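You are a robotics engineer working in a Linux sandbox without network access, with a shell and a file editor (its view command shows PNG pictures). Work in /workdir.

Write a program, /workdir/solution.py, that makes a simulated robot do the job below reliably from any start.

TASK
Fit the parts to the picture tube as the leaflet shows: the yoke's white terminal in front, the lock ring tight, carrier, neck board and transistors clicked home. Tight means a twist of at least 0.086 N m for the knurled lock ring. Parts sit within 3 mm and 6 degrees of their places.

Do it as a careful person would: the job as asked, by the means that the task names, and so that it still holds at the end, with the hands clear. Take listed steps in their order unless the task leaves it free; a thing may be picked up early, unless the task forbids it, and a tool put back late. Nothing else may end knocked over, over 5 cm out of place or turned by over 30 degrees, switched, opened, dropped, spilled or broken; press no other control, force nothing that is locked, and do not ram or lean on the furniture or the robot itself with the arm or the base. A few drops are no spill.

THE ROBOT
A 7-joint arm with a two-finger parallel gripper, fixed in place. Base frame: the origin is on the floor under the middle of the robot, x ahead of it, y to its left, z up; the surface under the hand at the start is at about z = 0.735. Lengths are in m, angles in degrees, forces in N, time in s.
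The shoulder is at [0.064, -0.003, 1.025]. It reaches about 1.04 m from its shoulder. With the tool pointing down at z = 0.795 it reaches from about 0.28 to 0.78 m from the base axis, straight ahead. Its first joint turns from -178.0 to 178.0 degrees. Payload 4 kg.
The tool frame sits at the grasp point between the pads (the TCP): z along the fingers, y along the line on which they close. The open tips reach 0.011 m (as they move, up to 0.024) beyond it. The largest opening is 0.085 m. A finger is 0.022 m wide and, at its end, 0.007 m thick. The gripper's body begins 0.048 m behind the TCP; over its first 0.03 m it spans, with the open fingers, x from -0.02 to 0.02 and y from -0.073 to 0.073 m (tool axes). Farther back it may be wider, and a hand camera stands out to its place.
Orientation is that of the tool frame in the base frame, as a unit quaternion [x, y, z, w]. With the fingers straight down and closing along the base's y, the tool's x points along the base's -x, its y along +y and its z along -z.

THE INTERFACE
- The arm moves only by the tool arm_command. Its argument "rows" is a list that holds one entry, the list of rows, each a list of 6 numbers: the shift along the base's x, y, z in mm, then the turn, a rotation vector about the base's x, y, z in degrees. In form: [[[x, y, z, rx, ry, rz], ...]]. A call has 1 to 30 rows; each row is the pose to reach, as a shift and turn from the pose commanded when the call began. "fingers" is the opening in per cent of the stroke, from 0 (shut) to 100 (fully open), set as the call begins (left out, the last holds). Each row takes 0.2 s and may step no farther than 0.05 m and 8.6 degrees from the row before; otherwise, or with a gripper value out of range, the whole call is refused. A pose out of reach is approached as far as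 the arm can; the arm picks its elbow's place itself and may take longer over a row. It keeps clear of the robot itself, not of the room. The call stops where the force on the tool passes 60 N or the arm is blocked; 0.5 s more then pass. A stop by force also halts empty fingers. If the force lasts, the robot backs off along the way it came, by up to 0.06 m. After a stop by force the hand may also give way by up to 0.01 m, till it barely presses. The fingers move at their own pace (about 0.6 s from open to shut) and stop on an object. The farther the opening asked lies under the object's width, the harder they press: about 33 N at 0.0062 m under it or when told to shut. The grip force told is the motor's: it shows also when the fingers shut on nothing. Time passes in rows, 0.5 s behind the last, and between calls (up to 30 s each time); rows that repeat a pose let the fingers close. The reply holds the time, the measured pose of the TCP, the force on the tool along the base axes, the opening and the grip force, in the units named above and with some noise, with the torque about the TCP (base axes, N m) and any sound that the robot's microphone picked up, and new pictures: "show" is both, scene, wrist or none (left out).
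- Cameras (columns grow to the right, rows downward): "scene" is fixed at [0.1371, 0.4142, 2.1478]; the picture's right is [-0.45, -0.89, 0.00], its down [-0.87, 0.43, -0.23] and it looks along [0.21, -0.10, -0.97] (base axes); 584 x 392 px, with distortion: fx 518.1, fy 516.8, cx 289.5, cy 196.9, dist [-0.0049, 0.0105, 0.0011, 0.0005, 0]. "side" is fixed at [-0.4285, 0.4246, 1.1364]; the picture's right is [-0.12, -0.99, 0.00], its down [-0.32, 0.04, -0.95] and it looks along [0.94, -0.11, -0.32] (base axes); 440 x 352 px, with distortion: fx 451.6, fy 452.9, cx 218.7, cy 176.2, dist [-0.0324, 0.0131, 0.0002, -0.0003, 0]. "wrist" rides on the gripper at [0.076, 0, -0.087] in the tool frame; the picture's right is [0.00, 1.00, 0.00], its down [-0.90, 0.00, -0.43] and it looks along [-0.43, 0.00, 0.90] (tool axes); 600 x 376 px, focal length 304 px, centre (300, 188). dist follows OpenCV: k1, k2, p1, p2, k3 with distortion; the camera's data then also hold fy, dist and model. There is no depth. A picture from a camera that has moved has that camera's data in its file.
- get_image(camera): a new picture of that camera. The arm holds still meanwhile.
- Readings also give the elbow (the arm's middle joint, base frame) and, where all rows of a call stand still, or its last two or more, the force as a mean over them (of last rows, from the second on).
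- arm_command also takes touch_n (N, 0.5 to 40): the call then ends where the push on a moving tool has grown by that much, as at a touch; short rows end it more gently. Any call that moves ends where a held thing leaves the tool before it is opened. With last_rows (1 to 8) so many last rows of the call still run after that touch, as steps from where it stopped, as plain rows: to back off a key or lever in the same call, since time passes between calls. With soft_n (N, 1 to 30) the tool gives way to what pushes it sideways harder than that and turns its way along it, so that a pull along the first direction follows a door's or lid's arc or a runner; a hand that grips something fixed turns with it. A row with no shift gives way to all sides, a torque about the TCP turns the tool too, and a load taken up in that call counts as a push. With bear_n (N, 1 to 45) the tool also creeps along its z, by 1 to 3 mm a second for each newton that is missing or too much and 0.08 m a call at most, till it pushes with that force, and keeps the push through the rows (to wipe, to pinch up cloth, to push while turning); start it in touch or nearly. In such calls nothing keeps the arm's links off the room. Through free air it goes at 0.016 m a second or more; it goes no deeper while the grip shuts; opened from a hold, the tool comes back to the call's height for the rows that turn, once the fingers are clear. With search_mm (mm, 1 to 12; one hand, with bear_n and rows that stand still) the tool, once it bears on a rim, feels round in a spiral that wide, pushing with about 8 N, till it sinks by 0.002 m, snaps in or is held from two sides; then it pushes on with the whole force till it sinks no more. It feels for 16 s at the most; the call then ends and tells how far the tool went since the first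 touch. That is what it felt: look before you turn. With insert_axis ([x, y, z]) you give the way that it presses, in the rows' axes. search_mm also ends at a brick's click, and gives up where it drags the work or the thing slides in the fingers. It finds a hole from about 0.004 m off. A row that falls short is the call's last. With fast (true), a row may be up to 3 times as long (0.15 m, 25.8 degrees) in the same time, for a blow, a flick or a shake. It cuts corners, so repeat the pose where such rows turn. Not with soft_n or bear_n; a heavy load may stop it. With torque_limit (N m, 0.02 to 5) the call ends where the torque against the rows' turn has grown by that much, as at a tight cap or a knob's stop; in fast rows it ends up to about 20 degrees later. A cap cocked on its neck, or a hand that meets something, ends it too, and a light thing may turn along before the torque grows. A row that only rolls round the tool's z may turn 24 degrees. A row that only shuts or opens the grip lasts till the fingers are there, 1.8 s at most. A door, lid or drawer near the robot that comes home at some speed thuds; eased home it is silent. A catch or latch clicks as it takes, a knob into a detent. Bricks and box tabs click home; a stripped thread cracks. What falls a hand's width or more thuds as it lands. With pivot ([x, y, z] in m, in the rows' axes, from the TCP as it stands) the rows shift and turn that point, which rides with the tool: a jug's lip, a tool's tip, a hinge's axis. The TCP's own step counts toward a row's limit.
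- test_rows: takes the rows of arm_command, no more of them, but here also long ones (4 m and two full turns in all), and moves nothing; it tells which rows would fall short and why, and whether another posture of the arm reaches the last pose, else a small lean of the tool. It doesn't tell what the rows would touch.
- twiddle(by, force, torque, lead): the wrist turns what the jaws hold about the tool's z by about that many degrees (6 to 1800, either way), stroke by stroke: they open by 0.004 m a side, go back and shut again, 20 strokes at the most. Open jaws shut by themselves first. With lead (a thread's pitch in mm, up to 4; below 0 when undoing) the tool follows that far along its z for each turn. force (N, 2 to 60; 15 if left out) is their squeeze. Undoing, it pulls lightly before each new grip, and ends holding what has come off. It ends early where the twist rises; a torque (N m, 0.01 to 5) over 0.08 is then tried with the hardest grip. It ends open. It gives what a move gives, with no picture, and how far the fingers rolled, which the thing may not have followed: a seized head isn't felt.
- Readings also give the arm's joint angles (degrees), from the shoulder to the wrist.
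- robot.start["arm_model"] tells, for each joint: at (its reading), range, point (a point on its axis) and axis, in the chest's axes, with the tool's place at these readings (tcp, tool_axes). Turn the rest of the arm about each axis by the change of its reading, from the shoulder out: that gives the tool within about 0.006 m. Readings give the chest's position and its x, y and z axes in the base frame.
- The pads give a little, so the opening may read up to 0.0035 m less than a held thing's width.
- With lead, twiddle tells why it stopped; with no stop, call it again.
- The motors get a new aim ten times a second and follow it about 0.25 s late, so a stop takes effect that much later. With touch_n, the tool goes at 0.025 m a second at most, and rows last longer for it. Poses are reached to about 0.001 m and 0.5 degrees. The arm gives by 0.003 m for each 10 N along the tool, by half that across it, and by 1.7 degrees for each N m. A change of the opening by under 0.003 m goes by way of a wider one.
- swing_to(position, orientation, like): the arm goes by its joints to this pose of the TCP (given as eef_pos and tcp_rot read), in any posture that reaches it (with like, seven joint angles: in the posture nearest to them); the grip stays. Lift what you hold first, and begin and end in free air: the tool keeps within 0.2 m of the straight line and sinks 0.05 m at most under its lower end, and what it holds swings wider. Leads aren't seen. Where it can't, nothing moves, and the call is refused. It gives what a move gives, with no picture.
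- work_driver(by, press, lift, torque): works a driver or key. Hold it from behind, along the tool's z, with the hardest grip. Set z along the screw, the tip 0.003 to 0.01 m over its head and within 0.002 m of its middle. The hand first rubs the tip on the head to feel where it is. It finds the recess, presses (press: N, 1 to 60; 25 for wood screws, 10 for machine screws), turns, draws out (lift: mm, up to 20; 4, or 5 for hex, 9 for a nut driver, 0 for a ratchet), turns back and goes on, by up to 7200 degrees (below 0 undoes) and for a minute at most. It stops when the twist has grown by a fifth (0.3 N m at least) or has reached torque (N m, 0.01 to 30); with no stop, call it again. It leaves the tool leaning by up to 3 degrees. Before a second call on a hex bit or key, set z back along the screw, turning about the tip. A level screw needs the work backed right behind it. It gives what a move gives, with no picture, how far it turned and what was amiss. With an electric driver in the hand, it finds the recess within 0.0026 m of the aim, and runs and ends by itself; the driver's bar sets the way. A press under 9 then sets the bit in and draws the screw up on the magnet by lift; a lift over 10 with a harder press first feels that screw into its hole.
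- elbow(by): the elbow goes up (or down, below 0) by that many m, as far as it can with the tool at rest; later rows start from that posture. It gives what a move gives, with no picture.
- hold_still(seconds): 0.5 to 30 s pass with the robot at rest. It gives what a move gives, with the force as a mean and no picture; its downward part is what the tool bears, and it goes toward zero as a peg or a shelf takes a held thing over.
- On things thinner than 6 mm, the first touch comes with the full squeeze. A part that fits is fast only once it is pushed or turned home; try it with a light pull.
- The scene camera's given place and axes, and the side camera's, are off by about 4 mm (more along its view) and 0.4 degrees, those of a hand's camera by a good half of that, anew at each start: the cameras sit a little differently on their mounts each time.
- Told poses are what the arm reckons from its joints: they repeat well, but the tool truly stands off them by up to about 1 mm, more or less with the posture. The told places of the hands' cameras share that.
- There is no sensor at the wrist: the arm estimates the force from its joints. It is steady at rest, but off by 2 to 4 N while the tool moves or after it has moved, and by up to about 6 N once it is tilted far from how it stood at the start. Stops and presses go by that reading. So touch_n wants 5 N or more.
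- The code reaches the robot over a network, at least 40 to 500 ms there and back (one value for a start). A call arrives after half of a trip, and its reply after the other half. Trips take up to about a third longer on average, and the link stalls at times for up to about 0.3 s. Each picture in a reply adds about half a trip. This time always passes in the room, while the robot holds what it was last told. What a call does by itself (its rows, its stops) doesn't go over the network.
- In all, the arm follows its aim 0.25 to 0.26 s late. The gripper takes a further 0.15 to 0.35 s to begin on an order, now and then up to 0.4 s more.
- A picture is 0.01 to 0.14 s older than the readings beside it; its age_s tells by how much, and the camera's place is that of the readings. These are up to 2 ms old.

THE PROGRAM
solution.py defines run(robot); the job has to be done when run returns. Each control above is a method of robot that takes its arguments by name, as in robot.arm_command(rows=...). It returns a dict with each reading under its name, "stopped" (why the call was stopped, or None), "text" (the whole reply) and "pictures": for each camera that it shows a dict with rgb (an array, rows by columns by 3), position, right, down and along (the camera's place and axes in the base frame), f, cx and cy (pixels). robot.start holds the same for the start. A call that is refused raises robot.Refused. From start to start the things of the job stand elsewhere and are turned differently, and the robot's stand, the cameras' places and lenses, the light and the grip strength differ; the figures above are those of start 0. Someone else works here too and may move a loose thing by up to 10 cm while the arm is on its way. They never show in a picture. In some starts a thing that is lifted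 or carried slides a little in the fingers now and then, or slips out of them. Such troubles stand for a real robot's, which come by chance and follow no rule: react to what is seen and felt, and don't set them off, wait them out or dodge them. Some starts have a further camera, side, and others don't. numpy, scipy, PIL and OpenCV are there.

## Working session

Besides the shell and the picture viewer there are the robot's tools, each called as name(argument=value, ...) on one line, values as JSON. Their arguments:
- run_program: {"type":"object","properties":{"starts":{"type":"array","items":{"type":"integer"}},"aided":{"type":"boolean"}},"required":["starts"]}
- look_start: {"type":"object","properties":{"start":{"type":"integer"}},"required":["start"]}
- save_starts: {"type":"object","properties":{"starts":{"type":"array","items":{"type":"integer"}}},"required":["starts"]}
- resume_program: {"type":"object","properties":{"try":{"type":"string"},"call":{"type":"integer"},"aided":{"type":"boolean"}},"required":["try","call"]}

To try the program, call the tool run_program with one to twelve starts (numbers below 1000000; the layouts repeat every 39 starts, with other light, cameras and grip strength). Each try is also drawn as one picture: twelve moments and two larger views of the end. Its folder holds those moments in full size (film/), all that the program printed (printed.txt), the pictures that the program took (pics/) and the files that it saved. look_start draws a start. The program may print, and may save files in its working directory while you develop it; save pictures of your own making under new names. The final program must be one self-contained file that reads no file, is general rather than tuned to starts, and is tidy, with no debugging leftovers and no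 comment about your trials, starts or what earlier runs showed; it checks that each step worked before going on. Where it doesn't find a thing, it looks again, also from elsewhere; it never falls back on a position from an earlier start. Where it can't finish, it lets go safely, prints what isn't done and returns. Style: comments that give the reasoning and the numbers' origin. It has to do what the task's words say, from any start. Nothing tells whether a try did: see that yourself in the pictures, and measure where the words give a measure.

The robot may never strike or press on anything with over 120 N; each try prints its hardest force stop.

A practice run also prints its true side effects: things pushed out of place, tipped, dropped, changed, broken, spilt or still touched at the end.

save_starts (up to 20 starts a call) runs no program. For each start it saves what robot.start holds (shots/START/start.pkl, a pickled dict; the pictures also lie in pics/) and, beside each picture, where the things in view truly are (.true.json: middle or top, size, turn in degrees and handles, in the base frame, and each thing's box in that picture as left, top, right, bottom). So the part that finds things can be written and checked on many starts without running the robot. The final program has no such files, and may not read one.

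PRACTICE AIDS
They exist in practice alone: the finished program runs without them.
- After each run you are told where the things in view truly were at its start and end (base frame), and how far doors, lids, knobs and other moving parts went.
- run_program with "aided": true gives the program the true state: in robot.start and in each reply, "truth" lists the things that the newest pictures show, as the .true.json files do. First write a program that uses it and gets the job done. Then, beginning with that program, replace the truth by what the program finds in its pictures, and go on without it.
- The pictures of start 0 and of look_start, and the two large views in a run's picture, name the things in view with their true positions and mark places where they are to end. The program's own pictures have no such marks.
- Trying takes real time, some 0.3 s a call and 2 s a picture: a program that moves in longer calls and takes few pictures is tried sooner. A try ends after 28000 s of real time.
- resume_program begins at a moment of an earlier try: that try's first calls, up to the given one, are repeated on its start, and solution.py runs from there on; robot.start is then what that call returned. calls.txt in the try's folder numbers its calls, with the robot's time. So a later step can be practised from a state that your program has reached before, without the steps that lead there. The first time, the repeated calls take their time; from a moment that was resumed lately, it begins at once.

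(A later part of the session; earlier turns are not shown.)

View /workdir/tmp/o.png

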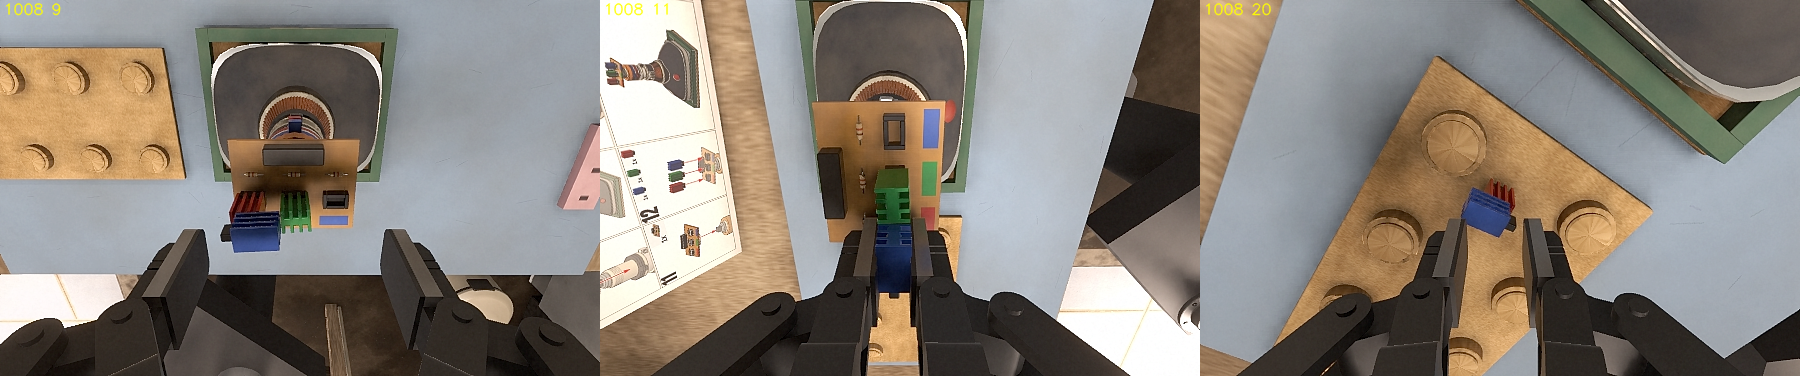

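```bash
cd /workdir && sed -n 255,480p src/50_job.py
```

```text
            for place in self.census(views, [part], possible, LIKELY / 2).values():
                taken.append(moved(place, part.shape.middle))
                yield place

    def another_view(self, views, spot):
        """Adds the view of a spot from the side that is farthest from all the views so far."""
        def novelty(roll):
            return min(abs(roll - split(view.tool)[1]) for view in views)

        views.append(self.look_from(self.overlook(spot, max((0, -80, 80), key=novelty)), opening=85))

    def find_mark(self, part, place, views):
        """The place with the part's turn put beyond doubt; gloss or the neck can hide a mark from one side."""
        while part.marked:
            turned, lead = best_turn(views, part, place, part.period / 2, self.scenery())
            if lead > 2.5 or len(views) > 2:
                return turned
            self.another_view(views, place[:3, 3])
        return place

    def look_at(self, part, guess, views):
        """The part's place from close views, of which the last is new; None if the part is not there."""
        for reach in (10, 50):
            place, score = self.find(views[-1:], part, guess, reach, part.tilts)
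            if score > LIKELY + 0.05 * (reach > 10):
                break
        else:
            return None
        starts = [place]
        if norm((moved(place, part.shape.middle) - moved(guess, part.shape.middle))[:2]) > 15:
            del views[:-1]  # it has been moved since
            self.strays.add(part)
        elif len(views) > 1:  # the earlier views' estimate is the surer one, unless the two are far apart
            starts = [guess] if alike(guess, place) else [guess, place]
        # Unless it stands as laid out, it takes two sides to tell its height and tilt.
        if len(views) == 1 and not as_laid_out(part, place):
            self.another_view(views, place[:3, 3])
        if len(views) > 1:
            place, score = max((self.find(views, part, start, 6, part.tilts) for start in starts), key=itemgetter(1))
        return self.find_mark(part, place, views) if score > LIKELY else None

    def in_hand(self, view, part):
        """Measures how the part sits in the fingers; it may have slid along them, or turned or nodded between them."""
        shape, others, expected = part.shape, self.scenery(), view.tool @ self.held
        shifts = grid(steps(4, 0.5), steps(2, 0.5), [0]) @ view.tool[:3, :3].T
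        starts = [expected, *scan([view], shape, [expected], shifts, 0.5, others)]
        place, score = best_fit([view], shape, starts, part.spread(1, 0.3, 1, 2), others)
        # Slides are reckoned from the grip, so that errors do not add up.
        pads = view.tool @ pose((0, 0, fingertip(self.width) - 4))
        origin = view.tool @ self.gripped @ spin(yaw_of(inv(self.gripped) @ self.held) * bool(part.marked))
        seeds = [pads @ pose(turn=(0, nod, 0)) @ inv(pads) @ origin @ spin(yaw)
                 for nod in steps(24, 6) for yaw in (steps(12, 6) if part.angular else [0])]
        shifts = grid(steps(6, 1), steps(2, 1), np.arange(-3, 9)) @ view.tool[:3, :3].T
        starts = scan([view], shape, seeds, shifts, 1, others)
        slid, worth = best_fit([view], shape, starts[:3], part.spread(2, 2, 5, 8), others)
        # One view tells little about depth, least of a small part, so a slide or a nod must fit clearly better.
        if worth > score + 3.5 / shape.size:
            place, score = slid, worth
        if part.marked and mark_of(view, shape, place, others)[1].sum() > 7:
            place, _ = best_turn([view], part, place, 30, others)
        if score > LIKELY:
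            self.held = inv(view.tool) @ place
        return score > LIKELY

    def on_tube(self, part, views, least):
        """The part's place on its seat or stuck above it; None if it is not there."""
        shape, seat, others = part.shape, self.seat(part), self.scenery()
        place, score = best_fit(views, shape, [seat], part.spread(0.5, 0.5, 1, 3), others)
        seeds = [seat @ spin(yaw) for yaw in (steps(24, 6) if part.angular else [0])]
        shifts = grid([0], [0], np.arange(0, self.entry(part) - part.seat[2] + 2))
        starts = scan(views[-1:], shape, seeds, shifts, 1, others)
        stuck, worth = best_fit(views, shape, starts[:2], part.spread(1, 2, 5, 8), others)
        if worth > score + 0.1:
            place, score = stuck, worth
        return self.find_mark(part, place, views) if score > least else None

    def inspect(self, part, lift=0, least=LIKELY):
        """Looks for the part on the tube and notes its place there; tells whether it is this far over its seat."""
        height, views = max(NECK_TOP, part.seat[2] + part.shape.high[2]) + 36, []
        self.places.pop(part, None)
        # The first look is at the lug or tab head on, or past the neck at the terminal; a second settles any doubt.
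        for heading in (0, 60) if part.shape in (YOKE, CLAMP) else (90, 30):
            views.append(self.look_from(self.over(*part.seat[:2], height, heading), opening=70))
            self.track(views[-1], [(part.shape, raised(self.seat(part), lift))])
            if (place := self.on_tube(part, views, least)) is None:
                self.strays.add(part)
                return False
            goal = raised(self.seat(part), lift)
            off = inv(goal) @ place
            # The task allows 3 and 6 degrees; the rest is left for the picture's own error.
            level = norm(off[:3, 3]) < 2.2 and tilt_of(off) < 4
            self.places[part] = goal @ spin(yaw_of(off)) if level else place
            if level and abs(wrap(yaw_of(off), part.period or 1)) < 4.5:
                return True
        return False

    # ---- planning

    def landing(self, part, held, width, target, period):
        """The tool's pose from which a part so held is left on a target; None if the hand has no room there.

        Any turn of its period will do; the one it was laid out in comes first, unless the hand must roll far for it.
        Where the palm would meet the neck or the fingertips the ring below, it is let go early and slides the rest.
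        """
        aloft = target[2, 3] > ALOFT
        way_down = self.entry(part) + 12 - target[2, 3] if aloft else 50
        tools = [target @ spin(turn) @ inv(held) for turn in range(0, 360, period or 15)]
        first = tools[0]
        tools.sort(key=lambda tool: abs(split(tool)[1]) - 120 * (aloft and tool is first))
        tools = [tool for tool in tools if reachable(tool) and reachable(raised(tool, way_down))]
        tools = tools[:3] if aloft else tools  # round the neck there is the same room on all sides
        fingers = pose((0, held[1, 3], 0))  # they are wherever the part is, up to 2 off the hand's middle
        for drop, tool in product(np.arange(0, 0.5 if part.clicks else 12, 0.5), tools):
            if self.clear(raised(tool @ fingers, drop), [width], part):
                return raised(tool, drop)
        return None

    def plan(self, part, place):
        """The best way to grip the part at this place; None if there is none."""
        best, threaded = None, self.threaded(part, place)
        for cost, cover, grip, lean, tips, aside in ways_to_hold(part):
            if best and cost + LEAN_COST * abs(lean) >= best.cost:
                break
            held = inv(hold(grip, lean, tips, aside))
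            tool = place @ inv(held)
            cost += LEAN_COST * max(abs(lean), lean_of(tool)) + norm(turn_of(tool @ inv(self.arm.aim))) / 15
            cost += 40 * abs(tool[2, 1])  # fingers that do not close on the level push the part before they have it
            cost += sum(30 * alike(tool, bad) for bad in self.shunned)
            if (not best or cost < best.cost) and not pinches(part, held, grip) \
                    and reachable(tool) and reachable(raised(tool, 20)) \
                    and self.clear(tool, [grip.width, grip.width + SPARE], part):
                # A grip that will not do on the tube costs a second one.  The hand can undo 45 of the fingers'
                # slant to the part's axis as it sets the part down; the rest has to come about by toppling.
                slant = lean_of(inv(held))
                direct = (slant < 21 or part.angular) and (threaded or self.landing(
                    part, held, grip.width, self.rest(part), part.period) is not None)
                cost += 0 if direct else 40 + max(slant - 45, 0) * 1.2
                if not best or cost < best.cost:
                    best = Plan(cost, tool, grip.width, cover, direct)
        return best

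    def room(self, part, spots):
        """How far spots on the mat are from all else that stands there."""
        return np.min([shape.gap(moved(inv(place), spots)) for shape, place, _ in self.obstacles(part)
                       if shape not in (MAT_SHAPE, TABLE)], 0)

    def drawbacks(self, part, spots):
        """How badly spots suit a loose part, which wants 80 of room, 50 of mat and 400 to 580 to the shoulder."""
        far = np.abs(norm((spots - SHOULDER)[:, :2], axis=1) - 490)
        room, edge = self.room(part, spots), outside(MAT_SHAPE, self.mat, spots)
        return np.maximum([2 * (80 - room), 2 * (edge + 50), far - 90], 0).sum(0)

    def free_spots(self, part):
        """Spots on the mat for a loose part, best first."""
        spots = moved(self.mat, grid(steps(380, 20), steps(140, 20), [MAT]))
        return spots[np.argsort(self.drawbacks(part, spots) + norm(spots - self.arm.aim[:3, 3], axis=1) / 20)]

    def resting_places(self, part):
        """Where to leave the held part, best first, with the period of each place."""
        if part in self.homes:
            yield self.homes[part], part.period
        spots = self.free_spots(part)
        x, y, _ = moved(inv(self.held), (0.1, 0, -HAND))
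        facing = spin(-np.degrees(np.arctan2(y, x)))  # this puts the wrist on the part's +x side

        def tipped(spot, turn, tilt):
            """The part on a spot, tipped so as to raise the wrist, which is this far round from the far side."""
            attitude = spin(bearing(spot) + turn) @ pose(turn=(0, -tilt, 0)) @ facing
            return pose(spot - [*moved(attitude, part.shape.middle)[:2], part.shape.foot(attitude)]) @ attitude

        if part.stands:  # failing upright, as near to it as the hand allows: let go there, it rights itself
            yield from ((pose(spot), 0) for spot in spots[:10])
            yield from ((tipped(spot, turn, tilt), 360)
                        for tilt, spot, turn in product(range(10, 140, 5), spots[:9:3], (180, 135, -135, 90, -90)))
            return
        # It has to lie with its top to where a leaning hand can take it for the tube.
        for spot, turn in product(spots[:40:4], (70, -70, 0, 110, -110)):
            if (plan := self.plan(part, tipped(spot, turn, 90))) and plan.direct:
                yield from ((tipped(spot, turn, tilt), 360) for tilt in (90, 75, 105, 60, 120))

    # ---- handling

    def hover(self, part, place, tool):
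        """A pose above a grip, square to its closing axis, with the fingertips over all that stands round."""
        top = self.entry(part) + 30 if place[2, 3] > ALOFT else ALOFT
        up = unit(np.array([0, 0, 1]) - tool[2, 1] * tool[:3, 1])
        return pose(up * max(20, (top - moved(tool, (0, 0, 24))[2]) / up[2])) @ tool

    def close_in(self, part, place):
        """Goes over a place and looks again till the plan holds; None if the part is not there."""
        views, last = [], None  # last is the plan that the newest view was taken for
        for _ in range(6):
            self.note(part, place)
            plan = self.plan(part, place)
            confirmed = plan and last and last.width == plan.width and alike(last.tool, plan.tool)
            if confirmed or plan and self.threaded(part, place):
                return plan
            if plan and (views or lean_of(plan.tool) < 21):
                tool, opening, last = self.hover(part, place, plan.tool), plan.width + SPARE, plan
            elif not views:  # a tilt seen from afar is too unsure to lean the hand for
                tool, opening = self.overlook(moved(place, part.shape.middle), 0), 85
            elif place[2, 3] < ALOFT and merit(views, part.shape, place, self.scenery()) > 0.35 \
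                    and self.drag(part, place):
                raise Setback("there is no room to grip it")
            else:
                break
            views.append(self.look_from(within_reach(tool), opening=opening))
            if (place := self.look_at(part, place, views)) is None:
                break
        del self.places[part]
        return None

    def drag(self, part, place):
        """Draws a part toward the open, with the shut fingertips in its bore or bearing on it; tells if it could."""
        arm, middle, options = self.arm, moved(place, part.shape.middle), []
        for way in range(0, 360, 15):
            path = grid(np.arange(0, 150, 5), [0], [0]) @ (self.tube @ spin(way))[:3, :3].T
            spots = (middle + path) * [1, 1, 0] + [0, 0, MAT]
            # The way must be no narrower than where the part lies, and the shorter the better.
            room = self.room(part, spots)
            costs = self.drawbacks(part, spots) + np.arange(len(path)) * 3 \
                + 10 * np.cumsum(np.maximum(min(room[0], part.shape.size / 2) - room, 0))
            options += [(cost, path[:k + 1]) for k, cost in enumerate(costs) if k > 5]
        path = min(options, key=itemgetter(0))[1]
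        back = pose((0, 0, -fingertip(0)))
        tools = [within_reach(join(middle, (0, 0, 0), roll)) @ back for roll in (0, 45, -45, 90, -90)]
```

```bash
cd /workdir && cat src/10_base.py src/20_models.py
```

```text
"""Fit yoke, clamp, carrier, rings, neck board and transistors to the picture tube.

Every part is described as a few boxes and pipes.  Fitting the edges of such a model to the wrist
camera's pictures tells where the part lies, how it sits in the fingers and how it sits on the tube.
Each part is looked at from close by, gripped, measured in the hand, lowered by touch and then inspected.
A part that has been moved, has slipped out or sits askew is looked for anew and fitted again.

Lengths are in mm and angles in degrees; a pose is a 4 x 4 matrix.  The tube's frame has its origin on
the floor under the neck, x to the robot's right and y away from the robot, so "in front" is -y.
"""
from collections import namedtuple
from contextlib import suppress
from dataclasses import dataclass
from functools import cached_property
from itertools import product
from operator import itemgetter

import cv2
import numpy as np
from scipy.spatial.transform import Rotation

norm, inv = np.linalg.norm, np.linalg.inv


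# ---------------------------------------------------------------------------------------- geometry

def pose(place=(0, 0, 0), turn=(0, 0, 0)):
    """The pose at a place, turned by a rotation vector."""
    matrix = np.eye(4)
    matrix[:3, :3] = Rotation.from_rotvec(turn, degrees=True).as_matrix()
    matrix[:3, 3] = place
    return matrix


def spin(angle):
    return pose(turn=(0, 0, angle))


def raised(matrix, by):
    return pose((0, 0, by)) @ matrix


def at_least(matrix, height):
    return raised(matrix, max(0, height - matrix[2, 3]))


def turn_of(matrix):
    return Rotation.from_matrix(matrix[:3, :3]).as_rotvec(degrees=True)


def yaw_of(matrix):
    return np.degrees(np.arctan2(matrix[1, 0], matrix[0, 0]))


def tilt_of(matrix):
    return np.degrees(np.arccos(np.clip(matrix[2, 2], -1, 1)))


def alike(one, other):
    """Whether two poses are so near each other that a view from one, or a fit started at one, serves for both."""
    return norm((one - other)[:3, 3]) < 10 and norm(turn_of(one @ inv(other))) < 20


def wrap(angle, period=360):
    return (angle + period / 2) % period - period / 2


def moved(matrix, points):
    return np.asarray(points, float) @ matrix[:3, :3].T + matrix[:3, 3]


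def unit(vectors):
    return vectors / (norm(vectors, axis=-1, keepdims=True) + 1e-12)


def steps(half, step):
    """Values a step apart from -half to half, with 0 among them."""
    return np.arange(-(half // step), half // step + 1) * step


def grid(*axes):
    return np.stack(np.meshgrid(*axes, indexing="ij"), -1).reshape(-1, len(axes)).astype(float)


# ------------------------------------------------------------------------------------------ shapes

# A box has no bore; a pipe stands on the z axis and has one (0 for a rod).  A solid that is not
# sharp only stands in for a curved surface: it hides what is behind it but has no edges to look for.
Solid = namedtuple("Solid", "low high bore colour sharp")
FAR = 250  # from here on a pixel of the wrist camera covers about a millimetre


def box(colour, x, y, z, sharp=True):
    """x, y and z are spans; a single number is a span of that half width about 0."""
    low, high = np.array([span if np.ndim(span) else (-span, span) for span in (x, y, z)], float).T
    return Solid(low, high, None, colour, sharp)


def pipe(colour, bore, radius, z, sharp=True):
    return box(colour, radius, radius, z, sharp)._replace(bore=bore)


def chord(eye, rays, radius):
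    """How far along each ray it enters and leaves an endless cylinder about the z axis."""
    a = (rays[:, :2] ** 2).sum(1) + 1e-12
    b = rays[:, :2] @ eye[:2]
    square = b * b - a * (eye[:2] @ eye[:2] - radius ** 2)
    half = np.where(square > 0, np.sqrt(np.abs(square)), -1e6)
    return (-b - half) / a, (-b + half) / a


class Shape:
    """Edges are sampled at this spacing.  From afar, a shape with fine detail looks like its rough one."""

    def __init__(self, *solids, spacing=2.0, rough=None):
        self.solids, self.rough = solids, rough
        self.low = np.min([s.low for s in solids], 0)
        self.high = np.max([s.high for s in solids], 0)
        self.middle, self.size = (self.low + self.high) / 2, (self.high - self.low).max()
        self.spacing = spacing

    def along(self, low, high):
        count = max(1, int((high - low) / self.spacing))
        return low + (np.arange(count) + 0.5) * (high - low) / count

    @cached_property
    def edges(self):
        """Points on all rims and box edges, and the edges' directions there."""
        points, directions = [], []
        for s in (s for s in self.solids if s.sharp):
            ends = np.transpose([s.low, s.high])
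            if s.bore is None:
                for axis in range(3):
                    points.append(grid(*[self.along(*ends[k]) if k == axis else ends[k] for k in range(3)]))
                    directions.append(np.tile(np.eye(3)[axis], (len(points[-1]), 1)))
                continue
            for radius, z in product({s.bore, s.high[0]} - {0}, ends[2]):
                a = self.along(0, 2 * np.pi * radius) / radius
                points.append(np.stack([radius * np.cos(a), radius * np.sin(a), 0 * a + z], 1))
                directions.append(np.stack([-np.sin(a), np.cos(a), 0 * a], 1))
        return np.concatenate(points), np.concatenate(directions)

    def cast(self, eye, rays):
        """For each unit ray: the distance to the first solid, that solid's colour and which face is hit."""
        depth, colour, face = np.full(len(rays), 1e6), np.full(len(rays), "", "U8"), np.zeros(len(rays), int)
        slope = 1 / np.where(np.abs(rays) < 1e-9, 1e-9, rays).T
        for s in self.solids:
            a, b = (s.low - eye)[:, None] * slope, (s.high - eye)[:, None] * slope
            near, far = np.minimum(a, b), np.maximum(a, b)
            if s.bore is not None:
                near[:2], far[:2] = chord(eye, rays, s.high[0])
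            enter, side = near.max(0), near.argmax(0)
            if s.bore:
                first, last = chord(eye, rays, s.bore)
                hollow = (first < enter) & (enter < last)
                enter, side = np.where(hollow, last, enter), np.where(hollow, 3, side)
            hit = (enter < far.min(0)) & (enter < depth)
            depth[hit], colour[hit], face[hit] = enter[hit], s.colour, side[hit]
        return depth, colour, face

    @cached_property
    def body(self):
        """The round solids, without the tab, lug or terminal."""
        return Shape(*[s for s in self.solids if s.bore is not None])

    @cached_property
    def mark(self):
        """Points all through the solids that are not round."""
        return np.concatenate([grid(*np.linspace(s.low, s.high, 5).T) for s in self.solids if s.bore is None])

    def outline(self, eye):
        """The edge points that an eye sees, their directions and their weights.

        An edge shows where two rays that pass just either side of it meet different things.  A crease or
        step within one colour depends on the light, so it counts less.
        """
        if self.rough and norm(eye) > FAR:
            return self.rough.outline(eye)
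        points, directions = ([part] for part in self.edges)
        distance = norm(eye[:2])
        for s in self.solids:
            radius = s.high[0]
            if s.sharp and s.bore is not None and distance > radius:  # the two lines where sight grazes a pipe
                for a in np.arctan2(eye[1], eye[0]) + np.arccos(radius / distance) * np.array([1, -1]):
                    points.append(grid([radius * np.cos(a)], [radius * np.sin(a)], self.along(s.low[2], s.high[2])))
                    directions.append(np.tile([0.0, 0, 1], (len(points[-1]), 1)))
        points, directions = np.concatenate(points), np.concatenate(directions)
        aside = 0.005 * unit(np.cross(directions, points - eye))
        both = self.cast(eye, unit(np.concatenate([points + aside, points - aside]) - eye))
        depth, colour, face = (values.reshape(2, -1) for values in both)
        crease = (face[0] != face[1]) | (np.abs(depth[0] - depth[1]) > 0.8)
        weight = np.where(colour[0] != colour[1], 1.0, 0.6 * crease)
        seen = (weight > 0) & (np.abs(depth - norm(points - eye, axis=1)).min(0) < 1.5)
        return points[seen], directions[seen], weight[seen]

    def patches(self, eye):
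        """Points spread over the faces that an eye sees, and their colours."""
        if self.rough and norm(eye) > FAR:
            return self.rough.patches(eye)
        spots = self.low + np.random.default_rng(0).random((500, 3)) * (self.high - self.low)
        rays = unit(spots - eye)
        depth, colour, _ = self.cast(eye, rays)
        hit = colour != ""
        return eye + rays[hit] * depth[hit, None], colour[hit]

    def foot(self, place):
        """The height of its lowest point at this place."""
        return moved(place, self.edges[0])[:, 2].min()

    def gap(self, points):
        """How far each point is from the nearest solid.  The hand comes from above, so all under a solid is in it."""
        gaps = []
        for s in self.solids:
            out = np.maximum(np.maximum((s.low - points) * [1, 1, 0], points - s.high), 0)
            if s.bore is not None:
                out[:, 0], out[:, 1] = np.maximum(norm(points[:, :2], axis=1) - s.high[0], 0), 0
            gaps.append(norm(out, axis=1))
        return np.min(gaps, 0)


# Heights above the floor and all sizes below were measured in calibrated pictures of the wrist camera.
# The parts lie on a blue mat: the rings on a peg board, the transistors in foam, the tube in a cradle with a rim.
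BENCH, MAT, PEG_BOARD, FOAM, RIM = 735, 746, 754, 757.6, 766.4
NECK_TOP, BOARD_TOP, SOCKET_TOP = 951, 954, 960.2

CRADLE = [box("cradle", 99.4, 82.4, (750.5, RIM)), box("glass", 84, 68, (766, 790), False)]
NECK = [pipe("glass", 0, 11.3, (838, 939.7)), box("black", 5.35, 3.85, (940, NECK_TOP))]
TUBE = Shape(*CRADLE, *NECK, spacing=3)
MAT_SHAPE = Shape(box("mat", 430, 190, (BENCH, MAT)), spacing=12)
# These three are only there to keep the hand off.
FUNNEL = Shape(box("glass", 84, 68, (766, 800)), box("glass", 62, 52, (800, 820)), pipe("glass", 0, 35, (820, 836)))
TABLE = Shape(box("wood", 2000, 2000, (0, BENCH)))
LEAFLET = Shape(box("white", 235, (0, 30), (0, 300)))

YOKE = Shape(pipe("cream", 11.6, 32, (0, 5)),
             *[pipe("copper", 11.6, 27.4 - 1.3 * k, (5 + 4.65 * k, 9.65 + 4.65 * k), False) for k in range(4)],
             pipe("black", 11.6, 22.9, (23.6, 42)), pipe("cream", 11.6, 21.1, (42, 46)),
             box("white", 11.8, (-26.9, -22), (25.5, 39.7)))
CLAMP = Shape(pipe("metal", 11.6, 17, (0, 10)), box("metal", (15, 23.8), 3.3, (0, 10)),
              box("metal", (18.5, 23.5), (-7, -3.3), (2.5, 7.5), False), spacing=1.5)
CARRIER = Shape(pipe("cream", 11.5, 21, (0, 4)), pipe("cream", 11.5, 14.4, (4, 39)),
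                pipe("cream", 11.5, 13.2, (39, 42)))
SPACER = Shape(pipe("white", 15, 20.9, (0, 3)))
LOCK_RING = Shape(pipe("orange", 14.8, 21, (0, 10)))
SOCKETS = {"red": -22, "green": 0, "blue": 22}  # their x on the board, each behind a label of its colour
BOARD = Shape(box("board", 33, 26, (10.4, 12)), box("cream", 11.8, 10.3, (0, 10.4)),
              box("black", 14.5, (16, 24), (12, 21.3)),
              *[box("black", (x - 6.55, x + 6.55), (-10.1, -1.9), (12, 18.2)) for x in SOCKETS.values()],
              *[box(colour, (x - 8, x + 8), (-24, -18), (12, 12.1)) for colour, x in SOCKETS.items()])


def magnet_ring(colour):
    return Shape(pipe(colour, 15, 20.8, (0, 3)),
                 *[box(colour, 3.9, y, (0, 3)) for y in ((-27, -20), (20, 27))], spacing=1.5)


def transistor(colour):
    """Four fins on a web, and a plug."""
    fins = [box(colour, (x - 0.85, x + 0.85), 5.8, (6.2, 26)) for x in np.linspace(-6.15, 6.15, 4)]
    plug = box("plug", 4.4, 1.7, (0.7, 6.2))
    return Shape(*fins, box(colour, 6.15, 2.3, (6.2, 26)), plug, spacing=1.5,
                 rough=Shape(box(colour, 6.4, 5, (6, 26)), spacing=1))


# ------------------------------------------------------------------------------------------- parts

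# heading: where the camera's side of the hand points in the frame (the fingers close across it); frame: the part's
# own, unless the pads are off its axis or come from its underside; cost: how much less sure this grip is.
Grip = namedtuple("Grip", "heading width frame cost")
ROUGH = 30  # the cost of a grip that is only good for righting a fallen part


def grips(width, headings, play=(0,), frame=pose(), cost=0):
    return [Grip(heading + side * off, width, frame, cost + off / 4)
            for heading in headings for off in play for side in ({1, -1} if off else {1})]


def from_below(shape, width, headings):
    return grips(width, headings, frame=pose((0, 0, shape.high[2]), (180, 0, 0)), cost=ROUGH)


@dataclass(eq=False)
class Part:
    name: str
    shape: Shape
    seat: tuple  # where its foot belongs in the tube's frame
    period: int  # it looks the same after a turn by this much; 0 if round
    grips: list
    tips: tuple  # the fingertips' height over its foot, best first
    level: float = MAT  # the height of its foot as laid out
    holder: Shape = None  # what it is laid out on, if not the mat
    clicks: bool = False
    angular: bool = False
    reversible: bool = False  # it is the same either way up
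    thread: float = 0  # how far it has to be screwed down

    @property
    def marked(self):
        """Whether it is round but for a mark (a tab, lug or terminal) that alone tells its turn."""
        return self.period and not self.angular

    @property
    def stands(self):
        """Whether it stands upright on the mat; a transistor's plug is too thin for that."""
        return not (self.holder and self.clicks)

    @property
    def tilts(self):
        """How it can lie after a fall: propped up, on its side unless it is too thin for that, or on its head.

        A ring propped on the mat's edge, 11 high, leans by about 28; a flange tips a round part a little past 90.
        """
        return [28] + [90 if self.angular else 97] * int(self.shape.high[2] > 5) + [180] * (not self.reversible)

    def spread(self, across, along, tilt, turn):
        """A spread for fit; a mark is too small to turn a round part by, which is left to best_turn."""
        return [across, across, along, tilt, tilt, turn if self.angular else 0.01]


def leaflet():
    """The parts in the leaflet's order.  Each shape is drawn the way round that the leaflet shows.

    The yoke rests on the tube's funnel at 838 and each further part on the one before; the board sits on the
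    neck's plug.  A grip's width is the part's own where the pads meet it.
    """
    all_round = range(0, 360, 15)
    peg = Shape(box("wood", 36, 46, (-18, -10)), pipe("wood", 0, 17, (-10, 3)))
    foam = Shape(box("foam", 19, 19, (-6, 5.6)))
    # The play of a grip is how far the hand may turn before a pad meets the tab, lug or terminal.
    # A yoke on its side may have its terminal under a pad, and is then up to 52 wide.
    holds = grips(46, (90, 270), (0, 15, 30)) + grips(51, all_round, cost=ROUGH) + from_below(YOKE, 64, all_round[::2])
    parts = [Part("yoke", YOKE, (0, 0, 838), 360, holds, (36, 38.5))]
    holds = grips(34, (0, 180), (0, 12, 24, 36, 48)) + grips(40.8, (90, 270), frame=pose((3.4, 0, 0)), cost=25)
    parts.append(Part("clamp", CLAMP, (0, 0, 884), 360, holds, (1.5, 3.5, 5.5), reversible=True))
    holds = grips(28.8, all_round) + from_below(CARRIER, 42, all_round[::2])
    parts.append(Part("carrier", CARRIER, (0, 0, 894), 0, holds, (27, 31), clicks=True))
    magnets = {colour: magnet_ring(colour) for colour in ("black", "red", "blue")}
    for k, colour in enumerate("black black white red red white blue blue".split()):
        if colour in magnets:
            name, shape, period = f"{colour} magnet ring", magnets[colour], 180
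            holds = grips(42, (90, 270), (0, 12, 24, 36)) + grips(54, (0, 180), cost=15)
        else:
            name, shape, period, holds = "white spacer", SPACER, 0, grips(42, all_round)
        parts.append(Part(name, shape, (0, 0, 898 + 3 * k), period, holds, (-3.5, -2, 0.8), 764, peg, reversible=True))
    parts.append(Part("lock ring", LOCK_RING, (0, 0, 922), 0, grips(42, all_round), (2, 4), reversible=True, thread=6))
    holds = grips(52, (0, 180)) + grips(66, (90, 270), cost=10)
    holds += from_below(BOARD, 52, (0, 180)) + from_below(BOARD, 66, (90, 270))
    parts.append(Part("neck board", BOARD, (0, 0, 942), 360, holds, (4, 6), clicks=True, angular=True))
    for colour, x in SOCKETS.items():
        shape = transistor(colour)
        holds = grips(12, (0, 180)) + grips(14, (90, 270), cost=10)
        holds += from_below(shape, 12, (0, 180)) + from_below(shape, 14, (90, 270))
        for side in range(0, 360, 90):  # one that lies along a wall is taken by its ends, the tips 3 past its axis
            frame = spin(side) @ pose((0, 0, 13.35), (90, 0, 0)) @ pose((0, 0, -18))
            holds += grips(25.3, (0, 180), frame=frame, cost=2 * ROUGH)
        parts.append(Part(f"{colour} transistor", shape, (x, -6, 954.5), 180, holds, (12, 7, 15, 3), 752, foam,
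                          clicks=True, angular=True))
    return parts
```

```bash
cd /workdir && cat src/40_arm.py; cat src/dev.py | tail -80; cat tmp/state_043_start1008.py
```

```text
# --------------------------------------------------------------------------------------------- arm

# From the arm's model: its first two axes meet here, the links are 420 and 314 long, and the wrist's
# middle lies 310 behind the TCP.  712 of the full 734 keeps the elbow bent.
SHOULDER, UPPER_ARM, FOREARM, HAND, STRETCH = np.array([60.0, 0, 1025]), 420, 314, 310, 712
DOWN = pose(turn=(180, 0, 0))  # fingers down, camera toward +x
LEAN_COST = 0.7  # what a degree of lean counts against a grip, in the measure of Grip.cost


class Setback(Exception):
    """A step did not work; the reason is the message."""


class OutOfReach(Setback):
    pass


def lean_of(tool):
    return 180 - tilt_of(tool)


def bearing(place):
    return np.degrees(np.arctan2(place[1] - SHOULDER[1], place[0] - SHOULDER[0]))


def split(tool):
    """The tool's lean off the vertical (a rotation vector) and its roll: 0 with the camera on the far side."""
    axis = np.cross([0, 0, -1], tool[:3, 2])
    lean = unit(axis) * np.degrees(np.arctan2(norm(axis), -tool[2, 2]))
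    return lean, wrap(yaw_of(pose(turn=-lean) @ tool) - bearing(tool[:3, 3]))


def join(place, lean, roll):
    return pose(place, lean) @ spin(roll + bearing(place)) @ DOWN


def to_wrist(tool):
    return tool[:3, 3] - HAND * tool[:3, 2] - SHOULDER


def strained(tool):
    """Whether the elbow would be too straight, or joint 6 within 7 degrees of its end at 117."""
    wrist = to_wrist(tool)
    length = max(norm(wrist), 200)
    if length > STRETCH:
        return True
    bend = np.arccos((length ** 2 + FOREARM ** 2 - UPPER_ARM ** 2) / (2 * length * FOREARM))
    rise = np.arcsin(wrist[2] / length) - bend
    forearm = np.array([*np.cos(rise) * unit(wrist[:2]), np.sin(rise)])
    return forearm @ tool[:3, 2] < np.cos(np.radians(110))


def reachable(tool):
    """Whether the arm is at ease there: the wrist off the body and the bench, joint 7 off its end at 175."""
    wrist = to_wrist(tool)
    return (norm(wrist) > 260 and norm(wrist[:2]) > 150 and lean_of(tool) < 62 and abs(split(tool)[1]) < 150
            and not strained(tool))


def within_reach(tool):
    """The same place, with the fingers pointing outward as far as it takes to reach it."""
    lean, tool = spin(bearing(tool[:3, 3])), tool.copy()
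    outward = (lean @ pose(turn=(0, -0.5, 0)) @ inv(lean))[:3, :3]
    for _ in range(100):
        if not strained(tool):
            break
        tool[:3, :3] = outward @ tool[:3, :3]
    return tool


def hand_points(opening):
    """Points on the fingers, their links, the palm, the camera and the wrist, in the tool's frame.

    A finger is 22 by 7, the palm 48 behind the TCP, and the camera 76 off the axis and 87 back.
    """
    half, tip = opening / 2, fingertip(opening)
    finger = np.concatenate([grid(steps(11, 5.5), [half, half + 7], tip - np.arange(0, 21, 5)),
                             grid(steps(11, 11), [half, half + 15], [tip - 28, tip - 38]),
                             grid(steps(20, 20), [half + 15, half + 30], [-35, -48, -78])])
    wrist = [moved(spin(angle), grid([48], [0], np.arange(-100, -300, -45))) for angle in range(0, 360, 30)]
    return np.concatenate([finger, finger * [1, -1, 1], grid(steps(20, 5), steps(20, 5), [-48]),
                           grid([45, 68, 92], steps(46, 23), [-72, -112]), *wrist])


def hold(grip, lean, tips, aside):
    """The tool's pose in a part's frame.

    A lean about the closing axis points the fingers toward the camera's side.  Their lower corner is then at
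    the height tips, and the part's axis crosses their end this far aside of its middle.  Fingers that are
    nearly square to that axis reach 4 past it instead.
    """
    sine = np.sin(np.radians(lean))
    end = grip.frame @ pose((0, 0, tips + 11 * abs(sine) - aside * sine), (0, 0, grip.heading))
    return end @ pose(turn=(0, -lean, 0)) @ DOWN @ pose((aside, 0, 4 * (abs(lean) > 60) - fingertip(grip.width)))


def ways_to_hold(part):
    """All grips, best first: their cost, how much of the part's side the pads cover, and hold's arguments.

    The hand leans where a part is too far off to reach from straight above, or has fallen over.
    """
    ways, leans = [], [*steps(30, 5), *np.outer([37, 45, 52, 60, 75, 90], [1, -1]).flat]
    for grip, lean, (rank, tips), aside in product(part.grips, leans, enumerate(part.tips), steps(6, 3)):
        sine = np.sin(np.radians(lean))
        cover = part.shape.high[2] - (tips + 11 * abs(sine) - aside * sine)
        # Pads that cover under 3 tend to ride up over the part; 6 leaves room for the arm's and the camera's errors.
        if cover > 1.7:
            cost = grip.cost + 6 * rank + 0.6 * abs(aside) + 5 * max(6 - cover, 0)
            ways.append((cost, cover, grip, lean, tips, aside))
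    return sorted(ways, key=lambda way: way[0] + LEAN_COST * abs(way[3]))


def pinches(part, held, grip):
    """Whether a pad, taken 1.5 larger all round, would meet the part's mark before it meets its side."""
    if not part.marked or grip.cost >= ROUGH:
        return False
    x, y, z = moved(held, part.shape.mark).T
    return ((np.abs(x) < 12.5) & (np.abs(y) > grip.width / 2 + 0.1) & (z < fingertip(grip.width) + 1.5)).any()


def route(start, goals, step=40):
    """Poses from start through the goals.  The roll never passes 180, where the seventh joint ends."""
    poses = []
    for goal in goals:
        first, last = (np.array([*tool[:3, 3], *split(tool)[0], split(tool)[1]]) for tool in (start, goal))
        turn = abs(last[6] - first[6]) + norm(last[3:6] - first[3:6]) + abs(bearing(last) - bearing(first))
        for between in np.linspace(first, last, int(max(norm(last[:3] - first[:3]) / step, turn / 6)) + 2)[1:]:
            poses.append(within_reach(join(between[:3], between[3:6], between[6])))
        start = goal
    return poses


class Arm:
    """The robot's controls in terms of poses."""

    def __init__(self, robot):
        self.robot, self.lens = robot, Lens()
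        self.catches = 0  # how many hold: one snaps or clicks as it takes, and pops as it lets go
        self.note(robot.start, True)

    def note(self, reply, adrift):
        """Takes in a reply; adrift says that the commanded pose is now the measured one."""
        self.reply, self.opening = reply, reply["width"] * 1000
        turn = Rotation.from_quat(reply["tcp_rot"]).as_rotvec(degrees=True)
        self.tool = pose(np.array(reply["eef_pos"]) * 1000, turn)
        heard = " ".join(line for line in reply["text"].splitlines() if line.startswith("heard"))
        self.catches += heard.count("snap") + heard.count("click") - heard.count("pop")
        if adrift:
            self.aim = self.tool.copy()

    @property
    def wound_up(self):
        """Whether joints 1 and 3 have wound up against each other, or joint 7 is near its end."""
        joints = np.abs(self.reply["joint angles"])
        return joints[2] > 50 or joints[6] > 155

    def call(self, control, **arguments):
        try:
            return control(**arguments)
        except self.robot.Refused as refusal:
            raise Setback(str(refusal)) from refusal

    def send(self, poses, look=False, **options):
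        """Runs through the poses; tells whether it got to the last."""
        while poses:
            # A call takes 30 rows, and a rotation vector is only unambiguous under 180 degrees.
            turns = [turn_of(tool @ inv(self.aim)) for tool in poses[:30]]
            count = next((k for k, turn in enumerate(turns) if k and norm(turn) > 160), len(turns))
            rows = [[*(poses[k] - self.aim)[:3, 3].tolist(), *turns[k].tolist()] for k in range(count)]
            last, poses = poses[count - 1], poses[count:]
            show = "wrist" if look and not poses else "none"
            reply = self.call(self.robot.arm_command, rows=[rows], show=show, **options)
            short = bool(reply["stopped"]) or "out of reach" in reply["text"]
            self.aim = last
            self.note(reply, short)
            if short:
                return False
        return True

    def move(self, *goals, opening=None, step=40, **options):
        """A move through free air, with one more row at the end for the arm to come to rest."""
        if opening is not None:
            options["fingers"] = min(100.0, opening / 0.85)
        poses = route(self.aim, goals, step)
        if not self.send(poses + poses[-1:], **options):
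            raise Setback(self.reply["stopped"]) if self.reply["stopped"] else OutOfReach("a pose was out of reach")
        if norm((self.tool - self.aim)[:3, 3]) > 3:  # pressing on a thing can shift the commanded pose untold
            self.aim = self.tool.copy()

    def settle(self, goal):
        """The joints stick by up to 1 mm; aiming past the goal by most of the miss brings that under 0.4."""
        for _ in range(3):
            miss = goal[:3, 3] - self.tool[:3, 3]
            if norm(miss[:2]) < 0.4 and abs(miss[2]) < 1:
                break
            self.send([pose(0.7 * miss) @ self.aim] * 2)

    def feel(self, shift, force):
        """Goes slowly by a shift, and no farther than to a touch of this force; tells whether it touched."""
        count = int(np.clip(np.ceil(norm(shift) / 2), 1, 30))
        return not self.send([pose(np.array(shift) * (k + 1) / count) @ self.aim for k in range(count)], touch_n=force)

    def search(self):
        """Bears straight down and feels round for a hole."""
        self.send([self.aim] * 3, bear_n=12, search_mm=4, insert_axis=[0, 0, -1])
        self.aim = self.tool.copy()

    def set_fingers(self, opening):
        self.send([self.aim] * 4, fingers=min(100.0, opening / 0.85))

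    def ease_shut(self, width):
        """Closes in steps to a squeeze of some 10 N.  Fingers that shut at one go can jolt a catch open."""
        for opening in (width + 2.5, width - 1, width - 4):
            self.set_fingers(opening)

    def swing(self, tool):
        """Goes to a pose in the plain posture, elbow up and no joint wound up; failing that, straight there."""
        like = [float(angle) for angle in (bearing(tool[:3, 3]), 30, 0, 65, 0, 85, split(tool)[1])]
        try:
            self.note(self.robot.swing_to(position=list(tool[:3, 3] / 1000), like=like,
                                          orientation=list(Rotation.from_matrix(tool[:3, :3]).as_quat())), True)
        except self.robot.Refused:
            self.move(tool)

    def twist(self, by, torque):
        """Turns what is between the fingers along a thread of pitch 2; gives how far, and whether it came tight."""
        self.note(self.call(self.robot.twiddle, by=by, force=15, torque=torque, lead=2 if by > 0 else -2), True)
        return abs(self.reply["fingers rolled"]), "twist" in (self.reply["stopped"] or "")

    def view(self):
        """The wrist picture that came with the last reply, or else a new one."""
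        if "wrist" not in self.reply["pictures"]:
            self.send([self.aim], look=True)
        return View(self.reply["pictures"]["wrist"], self.tool, self.opening, self.lens)


wrapm(Arm,'feel',_felt)
wrapm(Job,'set_down',lambda s,r,p:log('  set down',_rel(s.places.get(p))))
wrapm(Job,'drag',lambda s,r,p,pl:log('  dragged',r,_rel(s.places.get(p))))
wrapm(Arm,'swing',lambda s,r,p:log('  swing J',np.round(s.reply['joint angles']).astype(int)))
_ih=Job.in_hand
def in_hand(s,view,p):
    old=s.held; r=_ih(s,view,p); d=inv(old)@s.held
    log(f'  in_hand#{len(REC)-1}',r,'change',(s.held-old)[:3,3],f'y{yaw_of(d):.1f} t{tilt_of(d):.1f}',scores(),_err(p,view.tool@s.held)); return r
Job.in_hand=in_hand
_tr=Job.track
def track(s,view,others=()):
    old=s.tube; scores(); _tr(s,view,others)
    sc=scores()
    if s.tube is not old or sc[-1]<0.5: log('    track',_rel(s.tube,old),sc)
Job.track=track
wrapm(Job,'inspect',lambda s,r,p,*g:log(f'  inspect#{len(REC)-1}',r,_rel(s.places[p],s.seat(p)) if p in s.places else None,scores(),_err(p,s.places.get(p))))
_rl=Job.release
def release(s,p):
    log('  release w',round(s.arm.opening,1),'at',s.held is not None and _rel(s.arm.tool@s.held,s.seat(p)) or '-','F',s.arm.reply['ft_force']); _rl(s,p)
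Job.release=release
_in=Job.install
def install(s,p):
    log('==',p.name); SC['bad']=0
    rng=np.random.default_rng(int(s.arm.lens.offset[0,3]**2*1e6)+SEED+len(s.fitted))
    for k in range(next((n for name,n in EXER if name==p.name),0)+1 if EXER else 0):
        SC['bad']=0; t0=time.time()
        for attempt in range(6):
            try:
                if s.held is not None and s.arm.opening<s.width-7: s.held=None; s.release(p)
                if s.held is None: s.fetch(p)
                if SC['plan'].direct: break
                s.deliver(p)
            except Setback as e:
                log('!!!!',p.name,e); s.strays.add(p)
                if 'not found' in str(e): break
        ok=s.held is not None
        if k: log('#### RESULT',p.name,ok,'attempts',attempt+1,f'{time.time()-t0:.0f}s'); _print('RESULT',p.name,ok,attempt+1)
        if not ok:
            s.parts.remove(p); return
        if k==dict(EXER)[p.name]: break
        x=(-1 if p.holder and not p.clicks else 1)*rng.uniform(115,250); y=rng.uniform(-60,50)
        tool=within_reach(join(moved(s.tube,(x,y,rng.uniform(860,960))),spin(rng.uniform(0,360))[:3,0]*rng.uniform(0,45),rng.uniform(-60,60)))
        if reachable(tool): s.travel(tool)
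        else: s.travel(s.over(x,y,1030))
        s.arm.set_fingers(s.width+15); s.held=None; s.strays.add(p); s.arm.move(raised(s.arm.aim,20)); log('  DROPPED at',_rel(s.arm.tool))
    if EXER and p.name not in FIT:
        if s.held is not None: s.set_down(p)
        s.parts.remove(p); s.parts.append(p); return
    _in(s,p)
Job.install=install
_init=Job.__init__
def init(s,robot):
    _init(s,robot); J[0]=s
    if EXER:
        first=[next(p for p in s.parts if p.name==name) for name,_ in EXER]; s.parts=first+[p for p in s.parts if p not in first]; SC['todo']=first
Job.__init__=init
_print=print
def print(*a,**k):
    _print(*a,**k)
    if 'file' not in k and J[0]:
        log('!!!!',*a); SC['bad']=SC.get('bad',0)+1
        if SC['bad']>6 or 'not found' in str(a) and SC.get('nf')==str(a): raise Abort('setbacks')
        SC['nf']=str(a)
_run=run
def run(robot):
    try:
        if EXER:
            job=Job(robot); job.begin()
            for p in SC['todo']:
                try: job.install(p)
                except Setback as e: _print('STOP',e); break
            job.leave()
        else: _run(robot)
    except Abort as e: _print('ABORT',e)
    finally:
        log('end; real',round(time.time()-T0))
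        pickle.dump((robot.start.get('truth'),J[0].mat,J[0].tube,REC),open('rec.pkl','wb'))
def _truth(job):
    return [(t['name'].split()[-2],t['foot_top_z'][0],t['yaw']) for t in job.arm.reply.get('truth') or [] if any(w in t['name'] for w in ('clamp','carrier','lock','blue mag'))]
wrapm(Job,'tabs_off',lambda s,r,*a:log('  tabs off',round(r,1),_truth(s)))


def mkjob(robot,n):
    job=Job(robot); job.mat,job.tube,job.leaflet=np.array([[0.7027284913132849, 0.7114581276728988, 8.04534137680487e-06, 458.80426695382135], [-0.7114581270555499, 0.7027284911017827, -3.521960707531201e-05, 241.21001642466393], [-3.071096631329749e-05, 1.9025897837216596e-05, 0.9999999993474258, 0.0004807251353895481], [0.0, 0.0, 0.0, 1.0]]),np.array([[0.6982530817414886, 0.7158509856875835, 1.134147542234784e-05, 500.71203166429524], [-0.7158509844047192, 0.6982530812960511, -5.0866144428247144e-05, 281.12318836902574], [-4.433179978718552e-05, 2.739863575764159e-05, 0.9999999986420032, -1.6453451962661347e-05], [0.0, 0.0, 0.0, 1.0]]),np.array([[0.624511246345245, 0.7810158148997884, 8.045341376804868e-06, 635.2517959426123], [-0.7810158142637135, 0.6245112461994321, -3.5219607075312007e-05, 415.4607958067057], [-3.253147628970343e-05, 1.571150186395812e-05, 0.9999999993474257, 735.0051986681569], [0.0, 0.0, 0.0, 1.0]])
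    job.arm.lens.offset,job.arm.lens.mat_colour=np.array([[0.9999932695547417, -0.0032668345850686556, 0.0016699212591288397, 1.9505665254006836], [0.0032657539795032864, 0.9999944565386086, 0.0006494174299729491, 0.3446782644260885], [-0.0016720335413051947, -0.0006439595071070296, 0.9999983948087068, 1.5661181506494601], [0.0, 0.0, 0.0, 1.0]]),np.array([164.0, 171.0, 179.0])
    job.fitted=job.parts[:n]; job.arm.catches=sum(p.clicks for p in job.fitted); SC['fix']=np.eye(4)
    return job
```

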